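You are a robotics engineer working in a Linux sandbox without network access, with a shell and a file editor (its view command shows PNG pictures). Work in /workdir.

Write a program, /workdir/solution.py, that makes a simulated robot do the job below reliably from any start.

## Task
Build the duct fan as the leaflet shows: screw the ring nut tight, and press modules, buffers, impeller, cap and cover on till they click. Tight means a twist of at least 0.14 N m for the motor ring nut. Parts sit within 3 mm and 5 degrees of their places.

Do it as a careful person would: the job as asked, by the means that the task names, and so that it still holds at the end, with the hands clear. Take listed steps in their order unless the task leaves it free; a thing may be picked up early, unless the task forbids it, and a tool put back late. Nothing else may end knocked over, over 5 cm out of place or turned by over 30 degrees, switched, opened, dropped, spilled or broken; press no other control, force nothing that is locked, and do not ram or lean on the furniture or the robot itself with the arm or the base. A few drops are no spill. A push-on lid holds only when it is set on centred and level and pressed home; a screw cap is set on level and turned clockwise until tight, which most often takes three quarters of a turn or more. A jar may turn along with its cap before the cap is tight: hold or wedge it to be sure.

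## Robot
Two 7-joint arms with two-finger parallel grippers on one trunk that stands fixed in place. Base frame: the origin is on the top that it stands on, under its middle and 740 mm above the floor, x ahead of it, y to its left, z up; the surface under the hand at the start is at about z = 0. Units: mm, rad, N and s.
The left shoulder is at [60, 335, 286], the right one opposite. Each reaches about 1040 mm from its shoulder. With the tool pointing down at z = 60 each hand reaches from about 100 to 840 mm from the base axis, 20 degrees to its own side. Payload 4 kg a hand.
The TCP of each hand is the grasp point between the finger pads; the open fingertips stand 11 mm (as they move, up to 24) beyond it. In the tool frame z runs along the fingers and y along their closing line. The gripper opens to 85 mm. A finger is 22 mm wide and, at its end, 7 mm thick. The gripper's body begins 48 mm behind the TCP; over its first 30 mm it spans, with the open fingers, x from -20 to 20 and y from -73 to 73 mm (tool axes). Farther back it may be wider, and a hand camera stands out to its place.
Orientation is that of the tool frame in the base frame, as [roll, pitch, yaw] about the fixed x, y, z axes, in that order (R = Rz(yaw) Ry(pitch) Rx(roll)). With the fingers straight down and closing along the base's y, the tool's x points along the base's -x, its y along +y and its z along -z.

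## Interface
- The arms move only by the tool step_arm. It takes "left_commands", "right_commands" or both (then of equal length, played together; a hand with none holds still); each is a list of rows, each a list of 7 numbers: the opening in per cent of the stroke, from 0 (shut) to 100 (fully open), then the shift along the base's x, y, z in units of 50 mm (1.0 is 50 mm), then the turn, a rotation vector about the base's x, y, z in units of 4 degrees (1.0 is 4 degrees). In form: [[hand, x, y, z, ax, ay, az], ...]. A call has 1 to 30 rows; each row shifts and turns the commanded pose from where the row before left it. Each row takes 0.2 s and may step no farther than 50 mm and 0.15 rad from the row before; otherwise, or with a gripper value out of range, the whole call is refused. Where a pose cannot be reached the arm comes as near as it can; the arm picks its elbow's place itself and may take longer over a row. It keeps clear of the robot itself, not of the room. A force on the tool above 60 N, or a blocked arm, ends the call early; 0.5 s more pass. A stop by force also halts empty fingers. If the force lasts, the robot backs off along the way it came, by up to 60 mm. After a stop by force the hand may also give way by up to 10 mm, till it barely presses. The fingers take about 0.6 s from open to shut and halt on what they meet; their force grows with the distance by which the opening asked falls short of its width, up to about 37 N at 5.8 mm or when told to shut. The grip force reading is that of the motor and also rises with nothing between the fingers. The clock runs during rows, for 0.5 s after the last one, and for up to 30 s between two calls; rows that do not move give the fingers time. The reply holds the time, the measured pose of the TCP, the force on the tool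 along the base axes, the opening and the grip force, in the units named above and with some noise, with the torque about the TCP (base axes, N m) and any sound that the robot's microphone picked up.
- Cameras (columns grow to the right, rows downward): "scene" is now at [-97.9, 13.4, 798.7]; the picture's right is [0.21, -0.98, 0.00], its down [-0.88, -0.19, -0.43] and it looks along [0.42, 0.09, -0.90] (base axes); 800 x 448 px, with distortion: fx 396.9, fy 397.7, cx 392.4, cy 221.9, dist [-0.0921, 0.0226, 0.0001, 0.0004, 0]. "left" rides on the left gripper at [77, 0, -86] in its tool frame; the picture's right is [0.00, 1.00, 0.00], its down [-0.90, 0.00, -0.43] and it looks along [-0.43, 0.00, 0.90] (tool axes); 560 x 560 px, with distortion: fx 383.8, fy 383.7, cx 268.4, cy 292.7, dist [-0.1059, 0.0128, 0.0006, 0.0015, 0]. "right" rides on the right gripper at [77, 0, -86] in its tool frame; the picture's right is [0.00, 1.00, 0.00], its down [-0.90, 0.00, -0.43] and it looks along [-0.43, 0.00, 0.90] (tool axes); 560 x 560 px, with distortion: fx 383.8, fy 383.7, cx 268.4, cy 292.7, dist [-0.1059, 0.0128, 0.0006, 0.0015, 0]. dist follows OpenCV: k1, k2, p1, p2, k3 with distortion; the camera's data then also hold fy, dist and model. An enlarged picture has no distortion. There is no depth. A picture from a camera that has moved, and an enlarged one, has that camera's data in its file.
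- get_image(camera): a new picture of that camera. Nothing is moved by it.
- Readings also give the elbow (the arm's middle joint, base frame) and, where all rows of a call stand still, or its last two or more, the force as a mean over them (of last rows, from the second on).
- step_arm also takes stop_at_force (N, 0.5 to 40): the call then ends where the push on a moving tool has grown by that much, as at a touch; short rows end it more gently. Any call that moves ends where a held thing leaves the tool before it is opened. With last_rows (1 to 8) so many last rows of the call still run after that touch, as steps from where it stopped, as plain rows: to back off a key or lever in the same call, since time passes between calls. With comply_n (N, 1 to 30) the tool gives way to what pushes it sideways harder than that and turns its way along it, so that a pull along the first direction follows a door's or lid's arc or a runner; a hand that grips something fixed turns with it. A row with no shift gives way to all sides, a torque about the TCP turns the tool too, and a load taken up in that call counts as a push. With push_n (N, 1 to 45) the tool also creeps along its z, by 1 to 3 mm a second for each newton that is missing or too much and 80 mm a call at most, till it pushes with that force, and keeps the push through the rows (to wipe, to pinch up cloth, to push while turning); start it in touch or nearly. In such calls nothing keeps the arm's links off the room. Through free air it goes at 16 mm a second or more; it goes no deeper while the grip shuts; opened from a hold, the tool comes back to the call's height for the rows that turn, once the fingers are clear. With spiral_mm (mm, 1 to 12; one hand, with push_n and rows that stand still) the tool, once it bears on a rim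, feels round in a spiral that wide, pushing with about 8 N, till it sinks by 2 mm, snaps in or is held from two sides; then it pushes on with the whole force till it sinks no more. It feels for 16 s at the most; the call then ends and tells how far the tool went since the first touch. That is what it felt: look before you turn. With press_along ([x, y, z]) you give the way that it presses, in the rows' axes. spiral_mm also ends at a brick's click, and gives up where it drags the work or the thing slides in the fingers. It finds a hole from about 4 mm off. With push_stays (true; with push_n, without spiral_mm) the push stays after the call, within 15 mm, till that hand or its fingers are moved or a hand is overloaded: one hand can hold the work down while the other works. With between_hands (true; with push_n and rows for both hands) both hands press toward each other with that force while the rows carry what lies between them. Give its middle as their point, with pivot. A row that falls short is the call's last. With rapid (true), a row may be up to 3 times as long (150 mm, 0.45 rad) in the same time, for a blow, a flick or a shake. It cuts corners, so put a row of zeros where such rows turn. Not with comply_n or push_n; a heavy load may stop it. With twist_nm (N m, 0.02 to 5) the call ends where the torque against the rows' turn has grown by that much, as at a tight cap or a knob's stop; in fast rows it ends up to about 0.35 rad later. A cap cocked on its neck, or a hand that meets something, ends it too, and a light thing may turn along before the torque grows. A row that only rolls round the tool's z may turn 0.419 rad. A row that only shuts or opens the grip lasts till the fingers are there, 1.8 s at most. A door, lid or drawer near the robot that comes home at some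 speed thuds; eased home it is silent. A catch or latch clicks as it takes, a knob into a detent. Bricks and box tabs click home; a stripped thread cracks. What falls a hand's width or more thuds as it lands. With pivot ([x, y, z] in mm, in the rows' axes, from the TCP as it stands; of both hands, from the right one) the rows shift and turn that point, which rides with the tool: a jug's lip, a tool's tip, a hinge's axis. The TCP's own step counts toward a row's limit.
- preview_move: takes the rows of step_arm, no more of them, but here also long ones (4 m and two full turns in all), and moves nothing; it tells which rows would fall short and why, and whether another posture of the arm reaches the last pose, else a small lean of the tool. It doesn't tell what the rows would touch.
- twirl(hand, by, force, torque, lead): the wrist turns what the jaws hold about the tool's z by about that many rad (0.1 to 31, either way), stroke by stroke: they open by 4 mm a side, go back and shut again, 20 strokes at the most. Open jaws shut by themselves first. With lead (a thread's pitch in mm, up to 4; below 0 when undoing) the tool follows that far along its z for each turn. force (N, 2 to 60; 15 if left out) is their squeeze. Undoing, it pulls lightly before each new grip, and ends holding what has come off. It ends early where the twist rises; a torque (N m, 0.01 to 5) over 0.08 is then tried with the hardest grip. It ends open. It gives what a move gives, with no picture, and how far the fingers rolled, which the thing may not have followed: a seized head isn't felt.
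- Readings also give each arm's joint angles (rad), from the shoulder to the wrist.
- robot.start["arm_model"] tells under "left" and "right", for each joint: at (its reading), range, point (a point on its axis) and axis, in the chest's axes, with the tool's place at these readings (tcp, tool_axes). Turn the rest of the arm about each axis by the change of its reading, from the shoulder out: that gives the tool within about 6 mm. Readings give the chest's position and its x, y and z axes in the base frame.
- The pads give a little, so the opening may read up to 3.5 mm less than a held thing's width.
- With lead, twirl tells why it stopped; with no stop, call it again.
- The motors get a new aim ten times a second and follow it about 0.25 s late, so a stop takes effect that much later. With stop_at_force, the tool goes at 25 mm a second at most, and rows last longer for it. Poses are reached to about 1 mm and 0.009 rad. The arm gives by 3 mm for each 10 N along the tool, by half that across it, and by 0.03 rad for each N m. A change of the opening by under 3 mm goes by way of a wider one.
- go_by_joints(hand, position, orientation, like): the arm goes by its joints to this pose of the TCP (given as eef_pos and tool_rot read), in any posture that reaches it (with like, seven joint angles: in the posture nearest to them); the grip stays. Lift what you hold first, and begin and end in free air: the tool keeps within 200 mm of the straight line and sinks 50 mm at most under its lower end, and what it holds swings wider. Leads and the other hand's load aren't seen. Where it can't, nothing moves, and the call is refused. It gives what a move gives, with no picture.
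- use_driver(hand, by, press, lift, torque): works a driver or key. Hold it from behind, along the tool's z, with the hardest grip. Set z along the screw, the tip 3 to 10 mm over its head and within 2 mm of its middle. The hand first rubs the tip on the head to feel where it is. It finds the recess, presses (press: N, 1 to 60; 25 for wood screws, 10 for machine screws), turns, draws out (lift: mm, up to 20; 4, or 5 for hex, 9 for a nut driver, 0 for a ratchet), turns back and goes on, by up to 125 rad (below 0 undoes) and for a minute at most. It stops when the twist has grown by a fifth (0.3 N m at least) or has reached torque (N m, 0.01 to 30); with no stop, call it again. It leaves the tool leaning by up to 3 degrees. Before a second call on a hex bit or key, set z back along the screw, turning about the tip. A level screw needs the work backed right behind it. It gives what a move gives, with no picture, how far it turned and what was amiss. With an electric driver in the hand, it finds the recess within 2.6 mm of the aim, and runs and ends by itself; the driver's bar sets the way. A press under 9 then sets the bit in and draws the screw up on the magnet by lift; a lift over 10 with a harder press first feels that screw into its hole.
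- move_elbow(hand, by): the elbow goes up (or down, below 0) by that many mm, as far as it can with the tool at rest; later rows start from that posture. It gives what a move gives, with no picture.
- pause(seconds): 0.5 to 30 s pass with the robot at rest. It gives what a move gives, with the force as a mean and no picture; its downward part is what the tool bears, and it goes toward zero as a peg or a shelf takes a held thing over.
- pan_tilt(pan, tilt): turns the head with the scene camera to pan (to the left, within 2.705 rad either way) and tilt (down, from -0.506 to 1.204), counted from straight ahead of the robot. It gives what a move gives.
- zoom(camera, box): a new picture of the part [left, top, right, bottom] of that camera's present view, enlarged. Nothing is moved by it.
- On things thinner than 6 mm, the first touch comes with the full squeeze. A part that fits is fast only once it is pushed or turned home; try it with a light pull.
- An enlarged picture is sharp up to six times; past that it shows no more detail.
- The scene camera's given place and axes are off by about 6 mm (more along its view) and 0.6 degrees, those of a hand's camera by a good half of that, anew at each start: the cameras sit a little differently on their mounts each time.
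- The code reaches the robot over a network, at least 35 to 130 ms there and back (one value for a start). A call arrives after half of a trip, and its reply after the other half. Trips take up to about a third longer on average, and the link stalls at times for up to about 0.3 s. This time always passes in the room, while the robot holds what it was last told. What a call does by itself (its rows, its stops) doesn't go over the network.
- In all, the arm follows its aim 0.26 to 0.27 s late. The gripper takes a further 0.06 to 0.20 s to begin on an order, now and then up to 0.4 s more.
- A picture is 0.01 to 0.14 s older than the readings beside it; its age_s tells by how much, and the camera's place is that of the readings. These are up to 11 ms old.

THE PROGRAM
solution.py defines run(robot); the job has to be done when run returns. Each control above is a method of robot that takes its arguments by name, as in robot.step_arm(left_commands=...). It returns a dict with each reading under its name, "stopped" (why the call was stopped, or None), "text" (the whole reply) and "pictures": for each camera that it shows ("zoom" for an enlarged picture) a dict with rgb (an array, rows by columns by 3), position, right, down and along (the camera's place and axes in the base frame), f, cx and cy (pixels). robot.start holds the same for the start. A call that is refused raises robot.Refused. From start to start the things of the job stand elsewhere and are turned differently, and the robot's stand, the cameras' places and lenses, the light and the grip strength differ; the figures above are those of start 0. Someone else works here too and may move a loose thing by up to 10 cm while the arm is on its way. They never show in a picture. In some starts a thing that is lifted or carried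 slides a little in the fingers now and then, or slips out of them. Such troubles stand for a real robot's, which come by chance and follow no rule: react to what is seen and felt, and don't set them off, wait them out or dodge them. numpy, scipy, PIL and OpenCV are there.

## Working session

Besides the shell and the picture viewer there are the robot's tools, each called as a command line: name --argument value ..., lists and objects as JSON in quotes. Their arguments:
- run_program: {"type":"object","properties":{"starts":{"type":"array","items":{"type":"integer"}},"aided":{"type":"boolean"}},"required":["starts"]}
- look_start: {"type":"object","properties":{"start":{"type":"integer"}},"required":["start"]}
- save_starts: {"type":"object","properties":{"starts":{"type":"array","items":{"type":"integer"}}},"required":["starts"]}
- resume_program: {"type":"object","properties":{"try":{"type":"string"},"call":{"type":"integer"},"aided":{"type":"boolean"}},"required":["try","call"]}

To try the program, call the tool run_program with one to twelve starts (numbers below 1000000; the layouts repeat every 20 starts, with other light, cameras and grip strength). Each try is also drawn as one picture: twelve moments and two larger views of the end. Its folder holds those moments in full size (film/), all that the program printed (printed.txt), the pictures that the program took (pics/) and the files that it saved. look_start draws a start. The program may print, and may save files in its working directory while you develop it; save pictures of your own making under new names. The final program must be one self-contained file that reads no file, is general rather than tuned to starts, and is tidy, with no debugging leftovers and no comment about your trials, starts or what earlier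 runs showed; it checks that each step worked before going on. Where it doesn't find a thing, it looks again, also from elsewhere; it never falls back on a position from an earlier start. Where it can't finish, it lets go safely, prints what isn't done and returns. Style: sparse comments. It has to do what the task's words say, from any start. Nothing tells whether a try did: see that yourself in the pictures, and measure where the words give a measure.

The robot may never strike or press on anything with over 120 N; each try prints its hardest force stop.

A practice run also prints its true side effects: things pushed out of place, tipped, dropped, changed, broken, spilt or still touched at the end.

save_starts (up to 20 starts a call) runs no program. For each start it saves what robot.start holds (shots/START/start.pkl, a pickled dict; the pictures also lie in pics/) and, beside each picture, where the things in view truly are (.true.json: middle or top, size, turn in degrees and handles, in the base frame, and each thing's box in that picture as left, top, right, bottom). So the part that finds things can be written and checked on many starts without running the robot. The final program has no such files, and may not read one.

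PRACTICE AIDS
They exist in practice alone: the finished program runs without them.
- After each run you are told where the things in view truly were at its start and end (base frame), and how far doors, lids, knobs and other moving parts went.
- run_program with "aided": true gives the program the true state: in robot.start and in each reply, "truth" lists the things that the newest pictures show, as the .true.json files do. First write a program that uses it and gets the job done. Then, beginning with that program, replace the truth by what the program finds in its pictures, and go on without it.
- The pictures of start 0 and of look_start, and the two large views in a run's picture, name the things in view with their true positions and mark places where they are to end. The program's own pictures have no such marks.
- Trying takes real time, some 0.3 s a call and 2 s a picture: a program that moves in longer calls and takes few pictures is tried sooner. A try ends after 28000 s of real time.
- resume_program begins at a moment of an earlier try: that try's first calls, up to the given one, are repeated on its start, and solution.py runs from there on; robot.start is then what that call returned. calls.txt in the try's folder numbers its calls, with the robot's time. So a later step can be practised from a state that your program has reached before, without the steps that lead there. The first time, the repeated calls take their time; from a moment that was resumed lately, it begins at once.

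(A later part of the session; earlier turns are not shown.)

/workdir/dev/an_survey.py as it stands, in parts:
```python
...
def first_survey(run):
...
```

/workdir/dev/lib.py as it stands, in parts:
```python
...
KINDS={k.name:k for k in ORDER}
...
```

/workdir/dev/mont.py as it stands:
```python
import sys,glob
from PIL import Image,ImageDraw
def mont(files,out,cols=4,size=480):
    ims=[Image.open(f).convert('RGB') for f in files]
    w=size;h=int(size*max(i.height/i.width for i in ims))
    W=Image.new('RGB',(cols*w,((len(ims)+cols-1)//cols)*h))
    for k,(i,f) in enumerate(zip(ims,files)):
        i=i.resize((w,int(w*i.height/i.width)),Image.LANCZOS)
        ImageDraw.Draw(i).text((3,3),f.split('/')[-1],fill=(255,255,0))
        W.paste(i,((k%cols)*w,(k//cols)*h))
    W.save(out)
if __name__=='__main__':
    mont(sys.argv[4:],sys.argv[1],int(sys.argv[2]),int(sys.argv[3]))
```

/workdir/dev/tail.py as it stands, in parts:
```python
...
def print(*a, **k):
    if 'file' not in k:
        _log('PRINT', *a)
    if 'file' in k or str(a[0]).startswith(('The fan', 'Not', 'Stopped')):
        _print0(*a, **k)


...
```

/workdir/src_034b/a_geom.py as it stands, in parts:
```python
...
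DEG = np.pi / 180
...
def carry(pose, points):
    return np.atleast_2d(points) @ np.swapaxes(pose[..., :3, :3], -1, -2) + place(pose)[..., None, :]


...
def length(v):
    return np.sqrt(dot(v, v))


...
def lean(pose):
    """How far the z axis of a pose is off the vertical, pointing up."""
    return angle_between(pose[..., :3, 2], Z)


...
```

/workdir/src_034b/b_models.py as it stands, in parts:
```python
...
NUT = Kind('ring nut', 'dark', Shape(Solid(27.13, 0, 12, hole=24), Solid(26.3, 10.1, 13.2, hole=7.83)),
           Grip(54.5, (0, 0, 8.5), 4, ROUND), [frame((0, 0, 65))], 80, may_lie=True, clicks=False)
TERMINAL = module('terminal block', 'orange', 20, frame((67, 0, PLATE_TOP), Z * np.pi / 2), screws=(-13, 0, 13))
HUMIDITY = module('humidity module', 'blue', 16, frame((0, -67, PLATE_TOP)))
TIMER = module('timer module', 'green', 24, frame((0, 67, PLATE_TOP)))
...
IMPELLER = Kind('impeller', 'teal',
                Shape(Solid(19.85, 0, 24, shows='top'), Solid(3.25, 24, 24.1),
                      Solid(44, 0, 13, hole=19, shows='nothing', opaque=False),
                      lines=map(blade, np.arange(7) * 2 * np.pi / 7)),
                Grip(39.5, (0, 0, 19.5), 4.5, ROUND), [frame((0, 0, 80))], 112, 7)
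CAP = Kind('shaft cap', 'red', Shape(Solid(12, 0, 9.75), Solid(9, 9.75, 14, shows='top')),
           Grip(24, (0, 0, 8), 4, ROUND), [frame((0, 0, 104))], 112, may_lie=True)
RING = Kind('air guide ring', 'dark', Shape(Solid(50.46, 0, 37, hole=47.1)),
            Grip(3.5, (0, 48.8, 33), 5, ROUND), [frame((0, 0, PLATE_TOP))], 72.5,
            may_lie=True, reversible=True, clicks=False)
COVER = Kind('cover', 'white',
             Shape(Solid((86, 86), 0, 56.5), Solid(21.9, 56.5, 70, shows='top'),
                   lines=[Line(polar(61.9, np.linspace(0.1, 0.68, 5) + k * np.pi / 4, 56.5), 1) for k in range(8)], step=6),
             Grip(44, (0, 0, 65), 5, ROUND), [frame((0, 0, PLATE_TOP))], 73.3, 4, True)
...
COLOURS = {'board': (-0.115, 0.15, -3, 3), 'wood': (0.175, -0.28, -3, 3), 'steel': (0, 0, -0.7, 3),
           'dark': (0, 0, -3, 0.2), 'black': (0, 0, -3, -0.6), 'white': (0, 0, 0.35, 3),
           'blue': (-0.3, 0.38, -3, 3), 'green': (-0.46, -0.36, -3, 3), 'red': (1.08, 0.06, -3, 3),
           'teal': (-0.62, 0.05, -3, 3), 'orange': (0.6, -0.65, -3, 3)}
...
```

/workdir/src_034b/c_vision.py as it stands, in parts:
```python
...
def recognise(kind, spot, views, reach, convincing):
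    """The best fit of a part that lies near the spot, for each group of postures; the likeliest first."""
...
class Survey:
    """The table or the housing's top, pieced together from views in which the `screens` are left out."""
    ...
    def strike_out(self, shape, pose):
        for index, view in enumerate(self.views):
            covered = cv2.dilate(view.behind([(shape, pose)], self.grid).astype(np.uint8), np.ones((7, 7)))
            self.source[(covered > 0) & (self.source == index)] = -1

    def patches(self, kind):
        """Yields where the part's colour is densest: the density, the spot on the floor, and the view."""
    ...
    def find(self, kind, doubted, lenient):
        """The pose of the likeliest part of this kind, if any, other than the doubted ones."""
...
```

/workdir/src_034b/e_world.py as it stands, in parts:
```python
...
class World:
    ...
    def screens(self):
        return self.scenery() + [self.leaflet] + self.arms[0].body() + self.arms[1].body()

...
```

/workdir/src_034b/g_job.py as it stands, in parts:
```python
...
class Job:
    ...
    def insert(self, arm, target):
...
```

```bash
cd /workdir/runs/035_start113; ls; ls pics | head -100 | tr '\n' ' '; grep -vE '^\[.*\]     (go_by|pause|zoom)' log.txt | cut -c1-220 | head -120
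```

```text
calls.txt
d001_inspect_motor.jpg
d002_inspect_motor.jpg
d003_inspect_motor.jpg
d004_inspect_motor.jpg
d005_inspect_motor.jpg
film
film.png
kept.pkl
log.txt
pics
printed.txt
solution.py
000_left.json 000_left.png 000_right.json 000_right.png 000_scene.json 000_scene.png 002_scene.json 002_scene.png 003_zoom.json 003_zoom.png 004_zoom.json 004_zoom.png 009_zoom.json 009_zoom.png 013_zoom.json 013_zoom.png 017_zoom.json 017_zoom.png 021_zoom.json 021_zoom.png 025_zoom.json 025_zoom.png 029_zoom.json 029_zoom.png 034_zoom.json 034_zoom.png 038_zoom.json 038_zoom.png 042_zoom.json 042_zoom.png 046_zoom.json 046_zoom.png 050_zoom.json 050_zoom.png 054_zoom.json 054_zoom.png 058_scene.json 058_scene.png 059_zoom.json 059_zoom.png 060_zoom.json 060_zoom.png 061_zoom.json 061_zoom.png 062_zoom.json 062_zoom.png 063_zoom.json 063_zoom.png 064_zoom.json 064_zoom.png 068_zoom.json 068_zoom.png 072_zoom.json 072_zoom.png 075_zoom.json 075_zoom.png 079_scene.json 079_scene.png 080_zoom.json 080_zoom.png 081_zoom.json 081_zoom.png 082_zoom.json 082_zoom.png 083_zoom.json 083_zoom.png 084_zoom.json 084_zoom.png 085_zoom.json 085_zoom.png 089_zoom.json 089_zoom.png 092_zoom.json 092_zoom.png 096_zoom.json 096_zoom.png 099_zoom.json 099_zoom.png 103_zoom.json 103_zoom.png 107_zoom.json 107_zoom.png 111_scene.json 111_scene.png 112_zoom.json 112_zoom.png 113_zoom.json 113_zoom.png 114_zoom.json 114_zoom.png 115_zoom.json 115_zoom.png 116_zoom.json 116_zoom.png 117_zoom.json 117_zoom.png 121_zoom.json 121_zoom.png 125_zoom.json 125_zoom.png [   0 t=   0.0 cpu=    0] FIND_HOUSING 
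[   1 t=   1.2 cpu=    0]     pan_tilt {'pan': 0.0, 'tilt': 1.15}
[   2 t=   1.2 cpu=    0]     get_image {'camera': 'scene'}
[   4 t=   1.2 cpu=    3] housing [322.47  22.03   0.  ]
[   4 t=   1.2 cpu=    3] CALIBRATE 
[  23 t=  52.8 cpu=   11] calibrated left [325.4   25.48   0.  ] [0.   0.   0.09] 0.9927299328373744 [-1.03 -1.02 -2.78] [-0.09  0.05 -0.34]
[  23 t=  52.8 cpu=   11] CALIBRATE 
[  42 t= 101.2 cpu=   19] calibrated right [324.83  24.97   0.  ] [0.   0.   0.08] -0.27675338740075905 [-1.25 -0.21 -5.39] [ 0.06 -0.29  0.18]
[  42 t= 101.2 cpu=   19] SURVEY ['motor', 'ring nut', 'terminal block', 'humidity module', 'timer module', 'rubber buffer', 'impeller', 'shaft cap', 'air guide ring', 'cover']
[  44 t= 106.6 cpu=   19]     pan_tilt {'pan': 0.0, 'tilt': 1.15}
[  45 t= 106.6 cpu=   19]     get_image {'camera': 'scene'}
[  54 t= 122.3 cpu=   41]   loose impeller mid [ 440.39 -400.96   21.07] lean 0.0 err [-2.61  3.04  0.07] true tilt 0
[  54 t= 122.3 cpu=   41]   loose terminal block mid [ 543.78 -304.03   20.4 ] lean 0.0 err [-3.22  1.97 -0.6 ] true tilt 0
[  54 t= 122.3 cpu=   41]   loose humidity module mid [205.47  -7.05  20.35] lean 0.0 err [ 1.47  0.95 -0.65] true tilt 0
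[  54 t= 122.3 cpu=   41]   loose timer module mid [ 261.9  -339.76   20.36] lean 0.0 err [-0.1   2.24 -0.64] true tilt 0
[  54 t= 122.3 cpu=   41]   loose shaft cap mid [240.55 147.92  16.  ] lean 0.0 err [ 1.55 -0.08 -1.  ] true tilt 0
[  54 t= 122.3 cpu=   41]   loose cover mid [325.73 406.46  44.21] lean 0.1 err [ 1.73 -2.54 -0.79] true tilt 0
[  54 t= 122.3 cpu=   41]   loose air guide ring mid [474.46 193.33  27.58] lean 0.1 err [-0.54 -1.67 -0.42] true tilt 0
[  54 t= 122.3 cpu=   41]   loose rubber buffer mid [ 352.09 -358.66   16.9 ] lean 0.0 err [-0.91  2.34 -0.1 ] true tilt 0
[  54 t= 122.3 cpu=   41]   loose rubber buffer mid [423.12 -94.3   16.9 ] lean 0.0 err [-0.88  0.7  -0.1 ] true tilt 0
[  54 t= 122.3 cpu=   41]   loose rubber buffer mid [ 199.48 -333.92   16.9 ] lean 0.0 err [ 0.48  2.08 -0.1 ] true tilt 0
[  54 t= 122.3 cpu=   41]   loose rubber buffer mid [ 474.32 -131.17   16.9 ] lean 0.0 err [-1.68  0.83 -0.1 ] true tilt 0
[  54 t= 122.3 cpu=   41]   loose ring nut mid [452.76 103.53  15.6 ] lean 0.0 err [ 0.76  0.53 -0.4 ] true tilt 0
[  54 t= 122.3 cpu=   41]   loose motor mid [611.59 195.39  22.02] lean 100.9 err [439.59 450.39 -21.98] true tilt 16
[  54 t= 122.3 cpu=   41] FIT_ONE ============================== motor MB 342
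[  54 t= 122.3 cpu=   41] INSPECT motor
[  60 t= 142.2 cpu=   44] = inspected False left motor sup 0.22 ev -27 d001_inspect_motor mid [611.59 195.39  22.02] lean 100.9 err [439.59 450.39 -21.98] true tilt 16
[  60 t= 142.2 cpu=   44] SURVEY ['motor']
[  62 t= 149.4 cpu=   44]     pan_tilt {'pan': 0.0, 'tilt': 1.15}
[  63 t= 149.4 cpu=   44]     get_image {'camera': 'scene'}
[  75 t= 172.3 cpu=   65]   loose ring nut mid [452.76 103.53  15.6 ] lean 0.0 err [ 0.76  0.53 -0.4 ] true tilt 0
[  75 t= 172.3 cpu=   65]   loose impeller mid [ 440.4  -400.95   21.07] lean 0.0 err [-2.6   3.05  0.07] true tilt 0
[  75 t= 172.3 cpu=   65]   loose terminal block mid [ 543.8  -304.03   20.4 ] lean 0.0 err [-3.2   1.97 -0.6 ] true tilt 0
[  75 t= 172.3 cpu=   65]   loose humidity module mid [205.49  -7.05  20.35] lean 0.0 err [ 1.49  0.95 -0.65] true tilt 0
[  75 t= 172.3 cpu=   65]   loose timer module mid [ 261.9  -339.75   20.36] lean 0.0 err [-0.1   2.25 -0.64] true tilt 0
[  75 t= 172.3 cpu=   65]   loose shaft cap mid [240.55 147.92  16.  ] lean 0.0 err [ 1.55 -0.08 -1.  ] true tilt 0
[  75 t= 172.3 cpu=   65]   loose cover mid [325.72 406.46  44.21] lean 0.1 err [ 1.72 -2.54 -0.79] true tilt 0
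[  75 t= 172.3 cpu=   65]   loose air guide ring mid [474.46 193.32  27.58] lean 0.1 err [-0.54 -1.68 -0.42] true tilt 0
[  75 t= 172.3 cpu=   65]   loose rubber buffer mid [423.11 -94.29  16.9 ] lean 0.0 err [-0.89  0.71 -0.1 ] true tilt 0
[  75 t= 172.3 cpu=   65]   loose rubber buffer mid [ 352.09 -358.66   16.9 ] lean 0.0 err [-0.91  2.34 -0.1 ] true tilt 0
[  75 t= 172.3 cpu=   65]   loose rubber buffer mid [ 199.48 -333.93   16.9 ] lean 0.0 err [ 0.48  2.07 -0.1 ] true tilt 0
[  75 t= 172.3 cpu=   65]   loose rubber buffer mid [ 474.32 -131.17   16.9 ] lean 0.0 err [-1.68  0.83 -0.1 ] true tilt 0
[  75 t= 172.3 cpu=   65]   loose motor mid [607.02 148.11  39.25] lean 0.0 err [435.02 403.11  -4.75] true tilt 16
[  75 t= 172.3 cpu=   65] INSPECT motor
[  88 t= 198.0 cpu=   73] = inspected False left motor sup 0.19 ev -73 d002_inspect_motor mid [607.02 148.11  39.25] lean 0.0 err [435.02 403.11  -4.75] true tilt 16
[  88 t= 198.0 cpu=   73] SURVEY ['motor']
[  90 t= 207.4 cpu=   73]     pan_tilt {'pan': 0.0, 'tilt': 1.15}
[  91 t= 207.4 cpu=   73]     get_image {'camera': 'scene'}
[  97 t= 207.4 cpu=   85]   loose impeller mid [ 440.4  -400.95   21.06] lean 0.0 err [-2.6   3.05  0.06] true tilt 0
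[  97 t= 207.4 cpu=   85]   loose terminal block mid [ 543.76 -304.02   20.4 ] lean 0.0 err [-3.24  1.98 -0.6 ] true tilt 0
[  97 t= 207.4 cpu=   85]   loose humidity module mid [205.48  -7.05  20.35] lean 0.0 err [ 1.48  0.95 -0.65] true tilt 0
[  97 t= 207.4 cpu=   85]   loose timer module mid [ 261.9  -339.75   20.36] lean 0.0 err [-0.1   2.25 -0.64] true tilt 0
[  97 t= 207.4 cpu=   85]   loose shaft cap mid [240.56 147.93  16.  ] lean 0.0 err [ 1.56 -0.07 -1.  ] true tilt 0
[  97 t= 207.4 cpu=   85]   loose cover mid [325.72 406.45  44.21] lean 0.1 err [ 1.72 -2.55 -0.79] true tilt 0
[  97 t= 207.4 cpu=   85]   loose air guide ring mid [474.46 193.32  27.58] lean 0.1 err [-0.54 -1.68 -0.42] true tilt 0
[  97 t= 207.4 cpu=   85]   loose ring nut mid [ 811.32 -627.08    6.6 ] lean 0.0 err [ 359.32 -730.08   -9.4 ] true tilt 0
[  97 t= 207.4 cpu=   85]   loose motor mid [ 790.16 -445.37   39.25] lean 0.0 err [ 618.16 -190.37   -4.75] true tilt 16
[  97 t= 207.4 cpu=   85]   loose rubber buffer mid [ 352.09 -358.67   16.9 ] lean 0.0 err [-0.91  2.33 -0.1 ] true tilt 0
[  97 t= 207.4 cpu=   85]   loose rubber buffer mid [423.11 -94.3   16.9 ] lean 0.0 err [-0.89  0.7  -0.1 ] true tilt 0
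[  97 t= 207.4 cpu=   85]   loose rubber buffer mid [ 199.48 -333.92   16.9 ] lean 0.0 err [ 0.48  2.08 -0.1 ] true tilt 0
[  97 t= 207.4 cpu=   85]   loose rubber buffer mid [ 474.31 -131.17   16.9 ] lean 0.0 err [-1.69  0.83 -0.1 ] true tilt 0
[  97 t= 207.4 cpu=   85] INSPECT motor
[ 104 t= 233.1 cpu=   88] = inspected False right motor sup 0.15 ev -51 d003_inspect_motor mid [ 790.16 -445.37   39.25] lean 0.0 err [ 618.16 -190.37   -4.75] true tilt 16
[ 104 t= 233.1 cpu=   88] SURVEY ['motor']
[ 105 t= 236.2 cpu=   88]     step_arm right {'rows': '2 open 85 d [ 0.    0.   10.45] r [-0. -0. -0.]'} -> pos [ 709.9 -434.9  142.5] F [ 0.2 -0.1  0.6] Tz -0.04 open 85.2 q3/7 0.016 -0.881  
[ 107 t= 240.6 cpu=   88]     pan_tilt {'pan': 0.0, 'tilt': 1.15}
[ 108 t= 240.6 cpu=   88]     get_image {'camera': 'scene'}
[ 114 t= 240.6 cpu=  102]   loose impeller mid [ 440.41 -400.96   21.06] lean 0.0 err [-2.59  3.04  0.06] true tilt 0
[ 114 t= 240.6 cpu=  102]   loose terminal block mid [ 543.79 -304.01   20.4 ] lean 0.0 err [-3.21  1.99 -0.6 ] true tilt 0
[ 114 t= 240.6 cpu=  102]   loose humidity module mid [205.48  -7.05  20.35] lean 0.0 err [ 1.48  0.95 -0.65] true tilt 0
[ 114 t= 240.6 cpu=  102]   loose timer module mid [ 261.9  -339.75   20.36] lean 0.0 err [-0.1   2.25 -0.64] true tilt 0
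[ 114 t= 240.6 cpu=  102]   loose shaft cap mid [240.55 147.92  16.  ] lean 0.0 err [ 1.55 -0.08 -1.  ] true tilt 0
[ 114 t= 240.6 cpu=  102]   loose cover mid [325.72 406.46  44.21] lean 0.1 err [ 1.72 -2.54 -0.79] true tilt 0
[ 114 t= 240.6 cpu=  102]   loose air guide ring mid [474.46 193.32  27.58] lean 0.1 err [-0.54 -1.68 -0.42] true tilt 0
[ 114 t= 240.6 cpu=  102]   loose ring nut mid [ 811.   -451.11    6.6 ] lean 0.0 err [ 359.   -554.11   -9.4 ] true tilt 0
[ 114 t= 240.6 cpu=  102]   loose motor mid [ 728.04 -301.44   21.76] lean 106.1 err [556.04 -46.44 -22.24] true tilt 16
[ 114 t= 240.6 cpu=  102]   loose rubber buffer mid [ 352.08 -358.66   16.9 ] lean 0.0 err [-0.92  2.34 -0.1 ] true tilt 0
[ 114 t= 240.6 cpu=  102]   loose rubber buffer mid [423.11 -94.29  16.9 ] lean 0.0 err [-0.89  0.71 -0.1 ] true tilt 0
[ 114 t= 240.6 cpu=  102]   loose rubber buffer mid [ 199.48 -333.92   16.9 ] lean 0.0 err [ 0.48  2.08 -0.1 ] true tilt 0
[ 114 t= 240.6 cpu=  102]   loose rubber buffer mid [ 474.31 -131.17   16.9 ] lean 0.0 err [-1.69  0.83 -0.1 ] true tilt 0
[ 114 t= 240.6 cpu=  102] INSPECT motor
[ 120 t= 265.6 cpu=  104] = inspected False right motor sup 0.06 ev -46 d004_inspect_motor mid [ 728.04 -301.44   21.76] lean 106.1 err [556.04 -46.44 -22.24] true tilt 16
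[ 120 t= 265.6 cpu=  104] SURVEY ['motor']
[ 122 t= 272.6 cpu=  104]     pan_tilt {'pan': 0.0, 'tilt': 1.15}
[ 123 t= 272.6 cpu=  104]     get_image {'camera': 'scene'}
[ 129 t= 272.6 cpu=  117]   loose impeller mid [ 440.39 -400.96   21.06] lean 0.0 err [-2.61  3.04  0.06] true tilt 0
[ 129 t= 272.6 cpu=  117]   loose terminal block mid [ 543.75 -304.02   20.4 ] lean 0.0 err [-3.25  1.98 -0.6 ] true tilt 0
[ 129 t= 272.6 cpu=  117]   loose humidity module mid [205.48  -7.05  20.35] lean 0.0 err [ 1.48  0.95 -0.65] true tilt 0
[ 129 t= 272.6 cpu=  117]   loose timer module mid [ 261.89 -339.75   20.36] lean 0.0 err [-0.11  2.25 -0.64] true tilt 0
[ 129 t= 272.6 cpu=  117]   loose shaft cap mid [240.55 147.91  16.  ] lean 0.0 err [ 1.55 -0.09 -1.  ] true tilt 0
[ 129 t= 272.6 cpu=  117]   loose cover mid [325.72 406.46  44.21] lean 0.1 err [ 1.72 -2.54 -0.79] true tilt 0
[ 129 t= 272.6 cpu=  117]   loose air guide ring mid [474.46 193.32  27.59] lean 0.1 err [-0.54 -1.68 -0.41] true tilt 0
[ 129 t= 272.6 cpu=  117]   loose ring nut mid [ 810.99 -450.98    6.6 ] lean 0.0 err [ 358.99 -553.98   -9.4 ] true tilt 0
[ 129 t= 272.6 cpu=  117]   loose motor mid [754.68 563.76  39.35] lean 174.4 err [582.68 818.76  -4.65] true tilt 16
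[ 129 t= 272.6 cpu=  117]   loose rubber buffer mid [ 352.08 -358.66   16.9 ] lean 0.0 err [-0.92  2.34 -0.1 ] true tilt 0
[ 129 t= 272.6 cpu=  117]   loose rubber buffer mid [423.11 -94.3   16.9 ] lean 0.0 err [-0.89  0.7  -0.1 ] true tilt 0
[ 129 t= 272.6 cpu=  117]   loose rubber buffer mid [ 199.47 -333.92   16.9 ] lean 0.0 err [ 0.47  2.08 -0.1 ] true tilt 0
[ 129 t= 272.6 cpu=  117]   loose rubber buffer mid [ 474.32 -131.18   16.9 ] lean 0.0 err [-1.68  0.82 -0.1 ] true tilt 0
[ 129 t= 272.6 cpu=  117] INSPECT motor
[ 135 t= 293.2 cpu=  119] = inspected False left motor sup 0.08 ev -63 d005_inspect_motor mid [754.68 563.76  39.35] lean 174.4 err [582.68 818.76  -4.65] true tilt 16
[ 135 t= 293.2 cpu=  119] fit_one TROUBLE the motor is not found
[ 135 t= 293.2 cpu=  119] PRINT Stopped: the motor is not found.
[ 136 t= 297.9 cpu=  119] PRINT Not fitted: motor, ring nut, terminal block, humidity module, timer module, rubber buffer, impeller, shaft cap, air guide ring, cover
```

```bash
cd /workdir/runs/035_start41; grep -E 'PRINT|leant|REFUSED|housing False|SURVEY|TAKE|on housing|loose.*buffer|inspected.*buffer|FIT_ONE' log.txt | cut -c1-220
```

```text
[  45 t= 105.7 cpu=   20] SURVEY ['motor', 'ring nut', 'terminal block', 'humidity module', 'timer module', 'rubber buffer', 'impeller', 'shaft cap', 'air guide ring', 'cover']
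[  57 t= 128.7 cpu=   37]   loose rubber buffer mid [ 563.32 -370.98    7.9 ] lean 0.0 err [-2.68  4.02 -0.1 ] true tilt 0
[  57 t= 128.7 cpu=   37]   loose rubber buffer mid [ 268.35 -197.98   16.9 ] lean 0.0 err [ 1.35  2.02 -0.1 ] true tilt 0
[  57 t= 128.7 cpu=   37]   loose rubber buffer mid [ 178.83 -297.33    9.17] lean 91.9 err [1.83 2.67 1.17] true tilt 90
[  57 t= 128.7 cpu=   37]   loose rubber buffer mid [549.91  -7.96  18.55] lean 94.8 err [282.91 192.04   1.55] true tilt 0
[  57 t= 128.7 cpu=   37] FIT_ONE ============================== motor MB 340
[  69 t= 153.2 cpu=   44] SURVEY ['motor']
[  81 t= 177.2 cpu=   58]   loose rubber buffer mid [549.91  -7.96  18.55] lean 94.8 err [282.91 192.04   1.55] true tilt 0
[  81 t= 177.2 cpu=   58]   loose rubber buffer mid [ 563.32 -370.98    7.9 ] lean 0.0 err [-2.68  4.02 -0.1 ] true tilt 0
[  81 t= 177.2 cpu=   58]   loose rubber buffer mid [ 268.35 -197.98   16.9 ] lean 0.0 err [ 1.35  2.02 -0.1 ] true tilt 0
[  81 t= 177.2 cpu=   58]   loose rubber buffer mid [ 178.85 -297.33    9.17] lean 91.9 err [1.85 2.67 1.17] true tilt 90
[  93 t= 204.4 cpu=   67] SURVEY ['motor']
[ 102 t= 215.0 cpu=   77]   loose rubber buffer mid [ 563.31 -370.98    7.9 ] lean 0.0 err [-2.69  4.02 -0.1 ] true tilt 0
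[ 102 t= 215.0 cpu=   77]   loose rubber buffer mid [ 268.35 -197.98   16.9 ] lean 0.0 err [ 1.35  2.02 -0.1 ] true tilt 0
[ 102 t= 215.0 cpu=   77]   loose rubber buffer mid [ 178.84 -297.34    9.16] lean 91.8 err [1.84 2.66 1.16] true tilt 90
[ 102 t= 215.0 cpu=   77]   loose rubber buffer mid [510.   120.52  18.09] lean 91.3 err [243.   320.52   1.09] true tilt 0
[ 108 t= 235.3 cpu=   79] SURVEY ['motor']
[ 117 t= 241.1 cpu=   87]   loose rubber buffer mid [510.   120.52  18.09] lean 91.3 err [243.   320.52   1.09] true tilt 0
[ 117 t= 241.1 cpu=   87]   loose rubber buffer mid [ 563.32 -370.98    7.9 ] lean 0.0 err [-2.68  4.02 -0.1 ] true tilt 0
[ 117 t= 241.1 cpu=   87]   loose rubber buffer mid [ 268.35 -197.97   16.9 ] lean 0.0 err [ 1.35  2.03 -0.1 ] true tilt 0
[ 117 t= 241.1 cpu=   87]   loose rubber buffer mid [ 178.83 -297.34    9.15] lean 91.7 err [1.83 2.66 1.15] true tilt 90
[ 125 t= 262.9 cpu=   90] TAKE motor left cost 0.4 width 6 opening 22 tool lean 0 held lean 0 [ 0.   -0.   75.16]
[ 143 t= 290.8 cpu=   92] FIT_ONE ============================== ring nut MB 392
[ 153 t= 313.5 cpu=   94] TAKE ring nut left cost 1.0 width 54.5 opening 70.5 tool lean 0 held lean 0 [ 0.   -0.   24.43]
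[ 174 t= 451.2 cpu=   96] FIT_ONE ============================== terminal block MB 392
[ 183 t= 468.7 cpu=   97] TAKE terminal block right cost 1.5 width 18 opening 34 tool lean 0 held lean 0 [ 0.   -0.   34.05]
[ 201 t= 494.5 cpu=   99] FIT_ONE ============================== humidity module MB 392
[ 209 t= 508.2 cpu=  100] TAKE humidity module right cost 0.6 width 18 opening 34 tool lean 0 held lean 0 [ 0.   -0.   34.05]
[ 226 t= 534.5 cpu=  102] FIT_ONE ============================== timer module MB 392
[ 242 t= 576.7 cpu=  111] TAKE timer module left cost 16.7 width 48 opening 64 tool lean 0 held lean 90 [-11.     0.    17.11]
[ 250 t= 594.7 cpu=  112] PRINT Trying again: the part is not between the fingers.
[ 258 t= 606.2 cpu=  115] SURVEY ['timer module']
[ 268 t= 614.4 cpu=  119]   loose rubber buffer mid [510.   120.52  18.09] lean 91.3 err [243.   320.52   1.09] true tilt 0
[ 268 t= 614.4 cpu=  119]   loose rubber buffer mid [ 563.32 -370.99    7.9 ] lean 0.0 err [-2.68  4.01 -0.1 ] true tilt 0
[ 268 t= 614.4 cpu=  119]   loose rubber buffer mid [ 268.36 -197.98   16.9 ] lean 0.0 err [ 1.36  2.02 -0.1 ] true tilt 0
[ 268 t= 614.4 cpu=  119]   loose rubber buffer mid [ 178.84 -297.33    9.16] lean 91.7 err [1.84 2.67 1.16] true tilt 90
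[ 285 t= 660.7 cpu=  128] TAKE timer module left cost 12.0 width 48 opening 64 tool lean 30 held lean 60 [-9.53  0.   26.61]
[ 307 t= 718.8 cpu=  131] TAKE timer module left cost 0.9 width 18 opening 34 tool lean 0 held lean 0 [ 0.   -0.   34.05]
[ 309 t= 723.2 cpu=  131] PRINT Trying again: the timer module is no longer where it was.
[ 316 t= 732.4 cpu=  134] SURVEY ['timer module']
[ 326 t= 739.7 cpu=  137]   loose rubber buffer mid [510.   120.52  18.09] lean 91.3 err [243.   320.52   1.09] true tilt 0
[ 326 t= 739.7 cpu=  137]   loose rubber buffer mid [ 563.31 -370.98    7.9 ] lean 0.0 err [-2.69  4.02 -0.1 ] true tilt 0
[ 326 t= 739.7 cpu=  137]   loose rubber buffer mid [ 268.36 -197.97   16.9 ] lean 0.0 err [ 1.36  2.03 -0.1 ] true tilt 0
[ 326 t= 739.7 cpu=  137]   loose rubber buffer mid [ 178.83 -297.33    9.15] lean 91.7 err [1.83 2.67 1.15] true tilt 90
[ 333 t= 757.9 cpu=  138] TAKE timer module left cost 1.1 width 18 opening 34 tool lean 0 held lean 0 [ 0.    0.   34.05]
[ 351 t= 785.1 cpu=  140] FIT_ONE ============================== rubber buffer MB 392
[ 359 t= 802.2 cpu=  141] = inspected True left rubber buffer sup 0.69 ev 91 d049_inspect_rubber_buffer mid [ 177.03 -299.99    8.92] lean 90.0 err [0.03 0.01 0.92] true tilt 90
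[ 361 t= 807.0 cpu=  142] TAKE rubber buffer left cost 16.0 width 18 opening 34 tool lean 0 held lean 90 [12.    0.   19.05]
[ 380 t= 846.3 cpu=  144] = inspected True left rubber buffer sup 0.71 ev 97 d052_inspect_rubber_buffer mid [519.39 565.2    8.92] lean 90.0 err [0.39 0.2  0.92] true tilt 90
[ 383 t= 860.8 cpu=  145] TAKE rubber buffer left cost 11.4 width 18 opening 34 tool lean 30 held lean 60 [-10.39   0.    29.05]
[ 401 t= 904.3 cpu=  147] = inspected True left rubber buffer sup 0.74 ev 118 d055_inspect_rubber_buffer mid [579.47 564.91   7.9 ] lean 0.0 err [-0.53 -0.09 -0.1 ] true tilt 0
[ 403 t= 909.3 cpu=  148] TAKE rubber buffer left cost 0.7 width 18 opening 34 tool lean 0 held lean 0 [ 0.    0.   31.05]
[ 421 t= 938.5 cpu=  150] FIT_ONE ============================== rubber buffer MB 392
[ 428 t= 951.5 cpu=  151] = inspected True right rubber buffer sup 0.77 ev 130 d062_inspect_rubber_buffer mid [ 266.81 -200.68   16.9 ] lean 0.0 err [-0.19 -0.68 -0.1 ] true tilt 0
[ 432 t= 963.1 cpu=  152] TAKE rubber buffer left cost 1.1 width 18 opening 34 tool lean 0 held lean 0 [ 0.    0.   31.05]
[ 449 t= 987.4 cpu=  154] FIT_ONE ============================== rubber buffer MB 392
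[ 456 t= 999.7 cpu=  155] = inspected True right rubber buffer sup 0.73 ev 114 d069_inspect_rubber_buffer mid [ 565.52 -375.84    7.9 ] lean 0.0 err [-0.48 -0.84 -0.1 ] true tilt 0
[ 458 t=1004.1 cpu=  155] TAKE rubber buffer right cost 0.8 width 18 opening 34 tool lean 0 held lean 0 [-3.   -0.   31.05]
[ 476 t=1032.5 cpu=  157] FIT_ONE ============================== rubber buffer MB 392
[ 483 t=1045.2 cpu=  158] = inspected False left rubber buffer sup 0.01 ev -59 d076_inspect_rubber_buffer mid [510.   120.52  18.09] lean 91.3 err [119.    29.52 -57.91] true tilt 0
[ 483 t=1045.2 cpu=  158] SURVEY ['rubber buffer']
[ 496 t=1060.0 cpu=  162] = on housing d077_top False
[ 499 t=1064.3 cpu=  163]   loose rubber buffer mid [ 168.85 -126.88   10.8 ] lean 73.1 err [-90.15 -85.88 -65.2 ] true tilt 0
[ 505 t=1075.2 cpu=  164] = inspected False left rubber buffer sup 0.16 ev -37 d078_inspect_rubber_buffer mid [ 168.85 -126.88   10.8 ] lean 73.1 err [-90.15 -85.88 -65.2 ] true tilt 0
[ 505 t=1075.2 cpu=  164] SURVEY ['rubber buffer']
[ 518 t=1090.3 cpu=  168] = on housing d079_top mid [361.48   8.78  78.41] lean 102.4 err [-29.52  49.78   2.41] true tilt 0
[ 518 t=1090.3 cpu=  168]   loose rubber buffer mid [361.48   8.78  78.41] lean 102.4 err [-29.52  49.78   2.41] true tilt 0
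[ 530 t=1107.9 cpu=  172] = inspected False left rubber buffer sup 0.17 ev -43 d080_inspect_rubber_buffer mid [361.48   8.78  78.41] lean 102.4 err [-29.52  49.78   2.41] true tilt 0
[ 530 t=1107.9 cpu=  172] SURVEY ['rubber buffer']
[ 542 t=1122.6 cpu=  176] = on housing d081_top False
[ 545 t=1127.5 cpu=  177]   loose rubber buffer mid [ 144.35 -149.25   10.87] lean 72.6 err [-114.65 -108.25  -65.13] true tilt 0
[ 551 t=1138.2 cpu=  178] = inspected False left rubber buffer sup 0.02 ev -64 d082_inspect_rubber_buffer mid [ 144.35 -149.25   10.87] lean 72.6 err [-114.65 -108.25  -65.13] true tilt 0
[ 551 t=1138.2 cpu=  178] SURVEY ['rubber buffer']
[ 564 t=1153.1 cpu=  182] = on housing d083_top False
[ 567 t=1158.3 cpu=  184]   loose rubber buffer mid [549.77  -3.98  18.36] lean 93.3 err [158.77  37.02 -57.64] true tilt 0
[ 580 t=1183.4 cpu=  186] = inspected False right rubber buffer sup 0.33 ev 10 d084_inspect_rubber_buffer mid [549.77  -3.98  18.36] lean 93.3 err [158.77  37.02 -57.64] true tilt 0
[ 580 t=1183.4 cpu=  186] PRINT Stopped: the rubber buffer is not found.
[ 582 t=1189.8 cpu=  186] PRINT Not fitted: rubber buffer, impeller, shaft cap, air guide ring, cover
```

```bash
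cd /workdir; python3 dev/mont.py /tmp/m.png 3 600 runs/035_start113/pics/0{59,60,61,62,63,64}_zoom.png; cat dev/an_survey.py; cat dev/tsurvey.py; cat dev/lib.py; cat dev/fake.py
```

```text
import sys; sys.path.insert(0,'/workdir/dev')
from tplan import *
from an_cal import zooms, raw
import re
def first_survey(run):
    n=int(run.split('start')[1]); w,T=world_of(n%20)
    zs=zooms(run); on=False; files=[]; last={}
    for l in open(run+'/log.txt'):
        m=re.search(r"go_by_joints (\w+) .*q3/7 \S+ (\S+)",l)
        if m and not files: last[m[1]]=float(m[2])
        if '] SURVEY' in l: on=True
        m=re.match(r'\[ *(\d+).*zoom \{.camera.: .scene',l)
        if on and m: files.append(zs[int(m[1])])
        if len(files)==6: break
    for a in w.arms:
        poses=w.home(a)@spins(12); q=a.chain.inverse(poses)[0]; i=abs(q[:,6]-last[a.side]).argmin()
        a.pose=poses[i]; w.link.state[a.side+'_joint angles']=q[i]
    return w,T,[raw(f) for f in files]
if __name__=='__main__':
  for run in sys.argv[1:]:
    w,T,views=first_survey(run)
    for v in views: v.screens=w.screens()
    s=Survey(views,w.bench); out=[]
    for kind in IMPELLER, TERMINAL, HUMIDITY, TIMER, CAP, COVER, RING, NUT, MOTOR, BUFFER:
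        for k in range(len(kind.seats)+1):
            pose=s.find(kind,[],True)
            if pose is None: break
            m=carry(pose,kind.shape.middle)[0]
            d=min([length(m-t['centre']) for t in T if t['name'].startswith(N.get(kind.name,kind.name)) and 'centre' in t]+[999])
            out.append(f"{kind.name[:3] if kind is not BUFFER else 'b'}{'' if d<20 else '!GHOST'} {s.dbg:.2f}")
            if d<20 or kind is BUFFER: s.strike_out(kind.shape,pose)
            else: break
    print(run[5:],*out,flush=True)
import sys; sys.path.insert(0,'/workdir/dev')
from lib import *
NAMES={'fan motor':MOTOR,'air guide ring':RING,'motor ring nut':NUT,'timer module':TIMER,'humidity module':HUMIDITY,'terminal block':TERMINAL,'rubber buffer':BUFFER,'fan impeller':IMPELLER,'shaft cap':CAP,'fan grille cover':COVER}
class R: pass
for n in map(int,sys.argv[1:]):
    d=data(n); H=housing_of(d); vs=[unpack(p) for p in d['survey']]; t=time.time()
    r=R(); r.start=d['start']; link=Link(r); w=World(link)
    for a,q in zip(w.arms,d['joints']):
        link.state[a.side+'_joint angles']=q; P=a.chain.forward(np.array([q]))[0][0]; link.state[a.side+'_eef_pos']=place(P); link.state[a.side+'_tool_rot']=Rotation.from_matrix(P[:3,:3]).as_euler('xyz')
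    p=d['scene']; K=np.array([[p['f'],0,p['cx']],[0,p['f'],p['cy']],[0,0,1]])
    full=View(cv2.undistort(p['rgb'],K,np.array(p['dist'])),camera_pose(p),p['f'],(p['cx'],p['cy']))
    f=find_housing(full); off=place(H)-place(f.pose); th=time.time()-t
    for v in vs: v.pose=frame(off)@v.pose; v.screens=[(CRADLE,H),(HOUSING,H),(LEAFLET,H),(POLE_FOOT,np.eye(4))]+w.arms[0].body()+w.arms[1].body()
    S=Survey(vs,H); out=[]
    for k in (IMPELLER,TERMINAL,HUMIDITY,TIMER,CAP,COVER,RING,NUT,MOTOR):
      pass
    for k in (IMPELLER,TERMINAL,HUMIDITY,TIMER,CAP,COVER,RING,NUT,MOTOR,BUFFER,BUFFER,BUFFER,BUFFER,BUFFER):
        P=S.find(k)
        if P is None: out.append(k.name[:3]+':none'); continue
        S.strike_out(k.shape,P); m=carry(P,k.shape.middle)[0]
        e=min(length(m[:2]-t['centre'][:2]) for t in d['truth'] if NAMES.get(t['name']) is k)
        out.append('%s:%d/%.2f%s'%(k.name[:3],e,S.dbg,'!!' if e>12 else ''))
    print(n,off[:2].round(0),'%.2f'%f.support,' '.join(out),'%.0f+%.0fs'%(th,time.time()-t-th))
import sys,glob,pickle,time,json,os
import numpy as np, cv2
from PIL import Image
np.set_printoptions(precision=2,suppress=True,linewidth=170)
src=''.join(open(f).read() for f in sorted(glob.glob('/workdir/src/[a-z]_*.py')))
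open('/tmp/fan.py','w').write(src) if not os.path.exists('/tmp/fan.py') or open('/tmp/fan.py').read()!=src else 0
sys.path.insert(0,'/tmp')
import fan
from fan import *
def rgb(p): return cv2.imdecode(p['rgb'],1)
def unpack(p,corr=np.eye(4),width=85.):
    v=View(rgb(p),p['nominal']@corr,p['f'],p['centre'])
    if p.get('tool') is not None: v.screens=[(fingers(width),p['tool'])]
    return v
def sheet(ims,cols,size=280,out='/workdir/pics/m1.png',labels=None):
    h=int(round(size*ims[0].shape[0]/ims[0].shape[1]))
    ims=[cv2.resize(i if i.ndim==3 else np.dstack([i]*3),(size,h),interpolation=cv2.INTER_AREA) for i in ims]
    for i,l in zip(ims,labels or []): cv2.putText(i,str(l),(2,12),0,0.42,(255,255,0),1,cv2.LINE_AA)
    while len(ims)%cols: ims.append(ims[0]*0)
    Image.fromarray(np.vstack([np.hstack(ims[i:i+cols]) for i in range(0,len(ims),cols)])).save(out)
def data(n): return pickle.load(open(sorted(glob.glob(f'/workdir/runs/*_start{n}/data.pkl'))[-1],'rb'))
KINDS={k.name:k for k in ORDER}

def draw(v):
    im=v.rgb.copy()
    for p,w in zip(*getattr(v,'dbg',([],[]))[:2]): cv2.circle(im,(int(p[0]*16),int(p[1]*16)),32,(255-int(255*w),int(255*w),0),-1,cv2.LINE_AA,4)
    return im
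def housing_of(d): return frame((*[t for t in d['truth'] if t['name']=='fan housing'][0]['centre'][:2],0))
def kept(run): return pickle.load(open(glob.glob(f'/workdir/runs/{run}*/kept.pkl')[0],'rb'))
def kview(k):
    v=View(cv2.imdecode(k['rgb'],1),k['pose'],k['f'],k['centre'])
    v.screens=[(Shape(*[Solid(*s) for s in ss]),p) for ss,p in k['screens']]
    return v
def kind_of(name): return next(k for k in ORDER if name.endswith(k.name.replace(' ','_')))
def over(v,shape,pose):
    fit(shape,pose,[v],[0.7],np.full(6,1e-5)); return draw(v)
"""kinematic stand-in for dry runs"""
import pickle, json, glob, numpy as np
from scipy.spatial.transform import Rotation
class Fake:
    class Refused(Exception): pass
    def __init__(s,n):
        s.start=pickle.load(open(f'/workdir/shots/{n}/start.pkl','rb')); t=json.load(open(glob.glob(f'/workdir/shots/{n}/pics/*scene.true.json')[0]))
        s.start['truth']=t if isinstance(t,list) else t['things']; s.st=dict(s.start); s.n=0
    def pan_tilt(s,pan,tilt): s.st['head pan, tilt']=[pan,tilt]; return s.st
    def get_image(s,camera): return s.st
    def zoom(s,camera,box): return dict(s.st,pictures={'zoom':s.start['pictures'][camera]})
    def go_by_joints(s,hand,position,orientation,like):
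        s.st['time_s']+=round(1+1.5*abs(np.subtract(like,s.st[hand+'_joint angles'])).max(),1); s.n+=1
        s.st.update({hand+'_eef_pos':position,hand+'_tool_rot':orientation,hand+'_joint angles':np.round(like,2)}); return s.st
```

View /tmp/m.png

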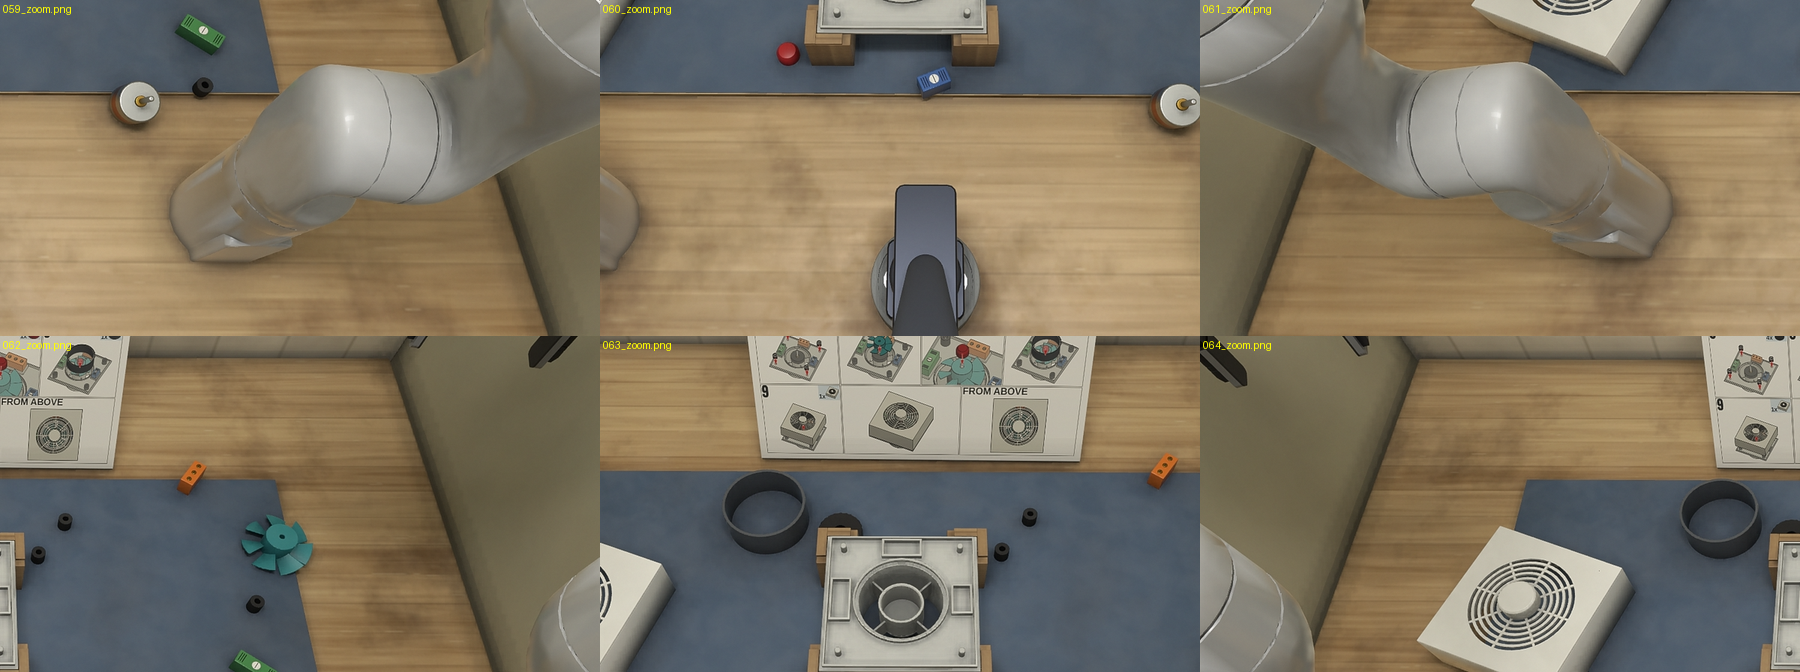

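```bash
cd /workdir; export OMP_NUM_THREADS=1; cat dev/tplan.py | head -60; cat > /tmp/s1.py <<'E'
import sys; sys.path.insert(0,'/workdir/dev')
from an_survey import *
run=sys.argv[1]; kind=KINDS[sys.argv[2]]
w,T,views=first_survey(run)
for v in views: v.screens=w.screens()
s=Survey(views,w.bench)
for k in IMPELLER, TERMINAL, HUMIDITY, TIMER, CAP, COVER, RING, NUT:
    p=s.find(k,[],False)
    if p is not None: s.strike_out(k.shape,p)
for density,spot,view in islice(s.patches(kind),14):
    f=recognise(kind,spot,[view],4+0.45*kind.shape.radius,0.45)[0]
    print('%.2f'%density,spot,views.index(view),'%.2f %.0f'%(f.support,f.evidence),lean(f.pose)/DEG,carry(f.pose,kind.shape.middle)[0])
*tint,darkest,brightest=COLOURS[kind.colour]; shade=s.colour[...,2]
mask=(length(s.colour[...,:2]-tint)<=s.nearest)&(darkest<shade)&(shade<brightest)&(s.source>=0)
c=s.colour; g=c[...,2]-(c[...,0]+c[...,1])/3
im=np.clip(np.exp(np.stack([g+c[...,0],g,g+c[...,1]],-1))*100,0,255).astype(np.uint8); im[s.source<0]=(255,0,255)
im2=im.copy(); im2[mask]=(255,255,0)
out=np.vstack([np.rot90(np.fliplr(im),-1)[:,::-1][::1],np.rot90(np.fliplr(im2),-1)[:,::-1]])
Image.fromarray(cv2.resize(np.vstack([im.transpose(1,0,2)[::-1,::-1],im2.transpose(1,0,2)[::-1,::-1]]),None,fx=1.5,fy=1.5)).save('/tmp/m.png')
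E
timeout 500 python3 /tmp/s1.py runs/035_start113 motor
```

```text
import sys; sys.path.insert(0,'/workdir/dev')
from lib import *
from fake import Fake
N={'motor': 'fan motor', 'ring nut': 'motor ring nut', 'impeller': 'fan impeller', 'cover': 'fan grille cover'}
def world_of(n):
    r=Fake(n); link=Link(r); w=World(link); T=r.start['truth']
    h=[t for t in T if t['name']=='fan housing'][0]['centre']; w.bench=w.housing=frame((h[0],h[1],0))
    for a in w.arms: a.housing=w.housing
    link.state['head pan, tilt']=[0,1.15]
    return w,T
if __name__=='__main__':
  for n in map(int,sys.argv[1:]):
    w,T=world_of(n); out=[]
    for arm in w.arms:
        held=frame((0,0,23))@DOWN
        tg,poses,cost=seatings(arm,NUT,held); i=cost.argmin()
        q=arm.chain.follow(arm.chain.inverse(raised(poses[i:i+1],75))[0],poses[i:i+1])[0]
        rooms=[]
        for sg in -1,1:
            qq=q
            for k in range(1,5): qq=arm.chain.follow(qq,poses[i:i+1]@about(Z,sg*k*0.45))[0]
            P=arm.chain.forward(qq)[1][0]
            rooms.append((round(float(arm.room_for_links(qq)[0])),round(float(clearance([(WALLS,w.bench),(LEAFLET,w.bench)],P[3:4],400.)[0])),round(qq[0,2],2)))
        out.append(f'{arm.side} cost {cost.min():.1f} {rooms}')
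    print(n,place(w.bench),*out)
0.48 [ 751.63 -495.77    0.  ] 3 0.20 -13 173.01867486089742 [ 743.15 -516.83   45.1 ]
0.48 [ 751.63 -599.34    0.  ] 3 0.22 -11 177.81382924943279 [ 749.43 -593.02   34.23]
0.48 [ 751.63 -409.47    0.  ] 3 0.12 -30 0.0035788279787303855 [ 755.43 -431.78   52.81]
0.45 [ 751.63 -351.93    0.  ] 3 0.14 -27 0.0003229804376289003 [ 765.12 -339.38   45.15]
0.43 [ 751.63 -294.39    0.  ] 3 0.13 -28 0.0019592777045077856 [ 766.4  -291.61   42.88]
0.43 [751.63 388.38   0.  ] 5 0.20 -14 174.6557106582547 [755.9  375.37  35.79]
0.43 [751.63 445.92   0.  ] 5 0.17 -23 0.0025219272593566934 [766.12 428.86  45.86]
0.42 [751.63 503.45   0.  ] 5 0.15 -26 0.0029938344436490597 [759.41 519.64  51.52]
0.41 [751.63 645.38   0.  ] 5 0.22 -11 0.006856069302172546 [768.72 642.3   53.23]
0.38 [751.63 560.99   0.  ] 5 0.24 -8 173.64845841307707 [751.83 560.32  39.81]
0.37 [743.96 332.76   0.  ] 5 0.14 -28 0.003287915899817732 [760.89 332.22  50.7 ]
0.35 [ 728.61 -547.56    0.  ] 3 0.18 -17 178.08235938065147 [ 725.06 -557.45   45.82]
0.32 [197.36 426.74   9.  ] 2 0.19 -18 107.54618650794187 [221.99 418.3   40.08]
0.31 [ 174.34 -254.12    0.  ] 0 0.56 59 15.101804716775296 [ 171.81 -257.34   39.79]
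```

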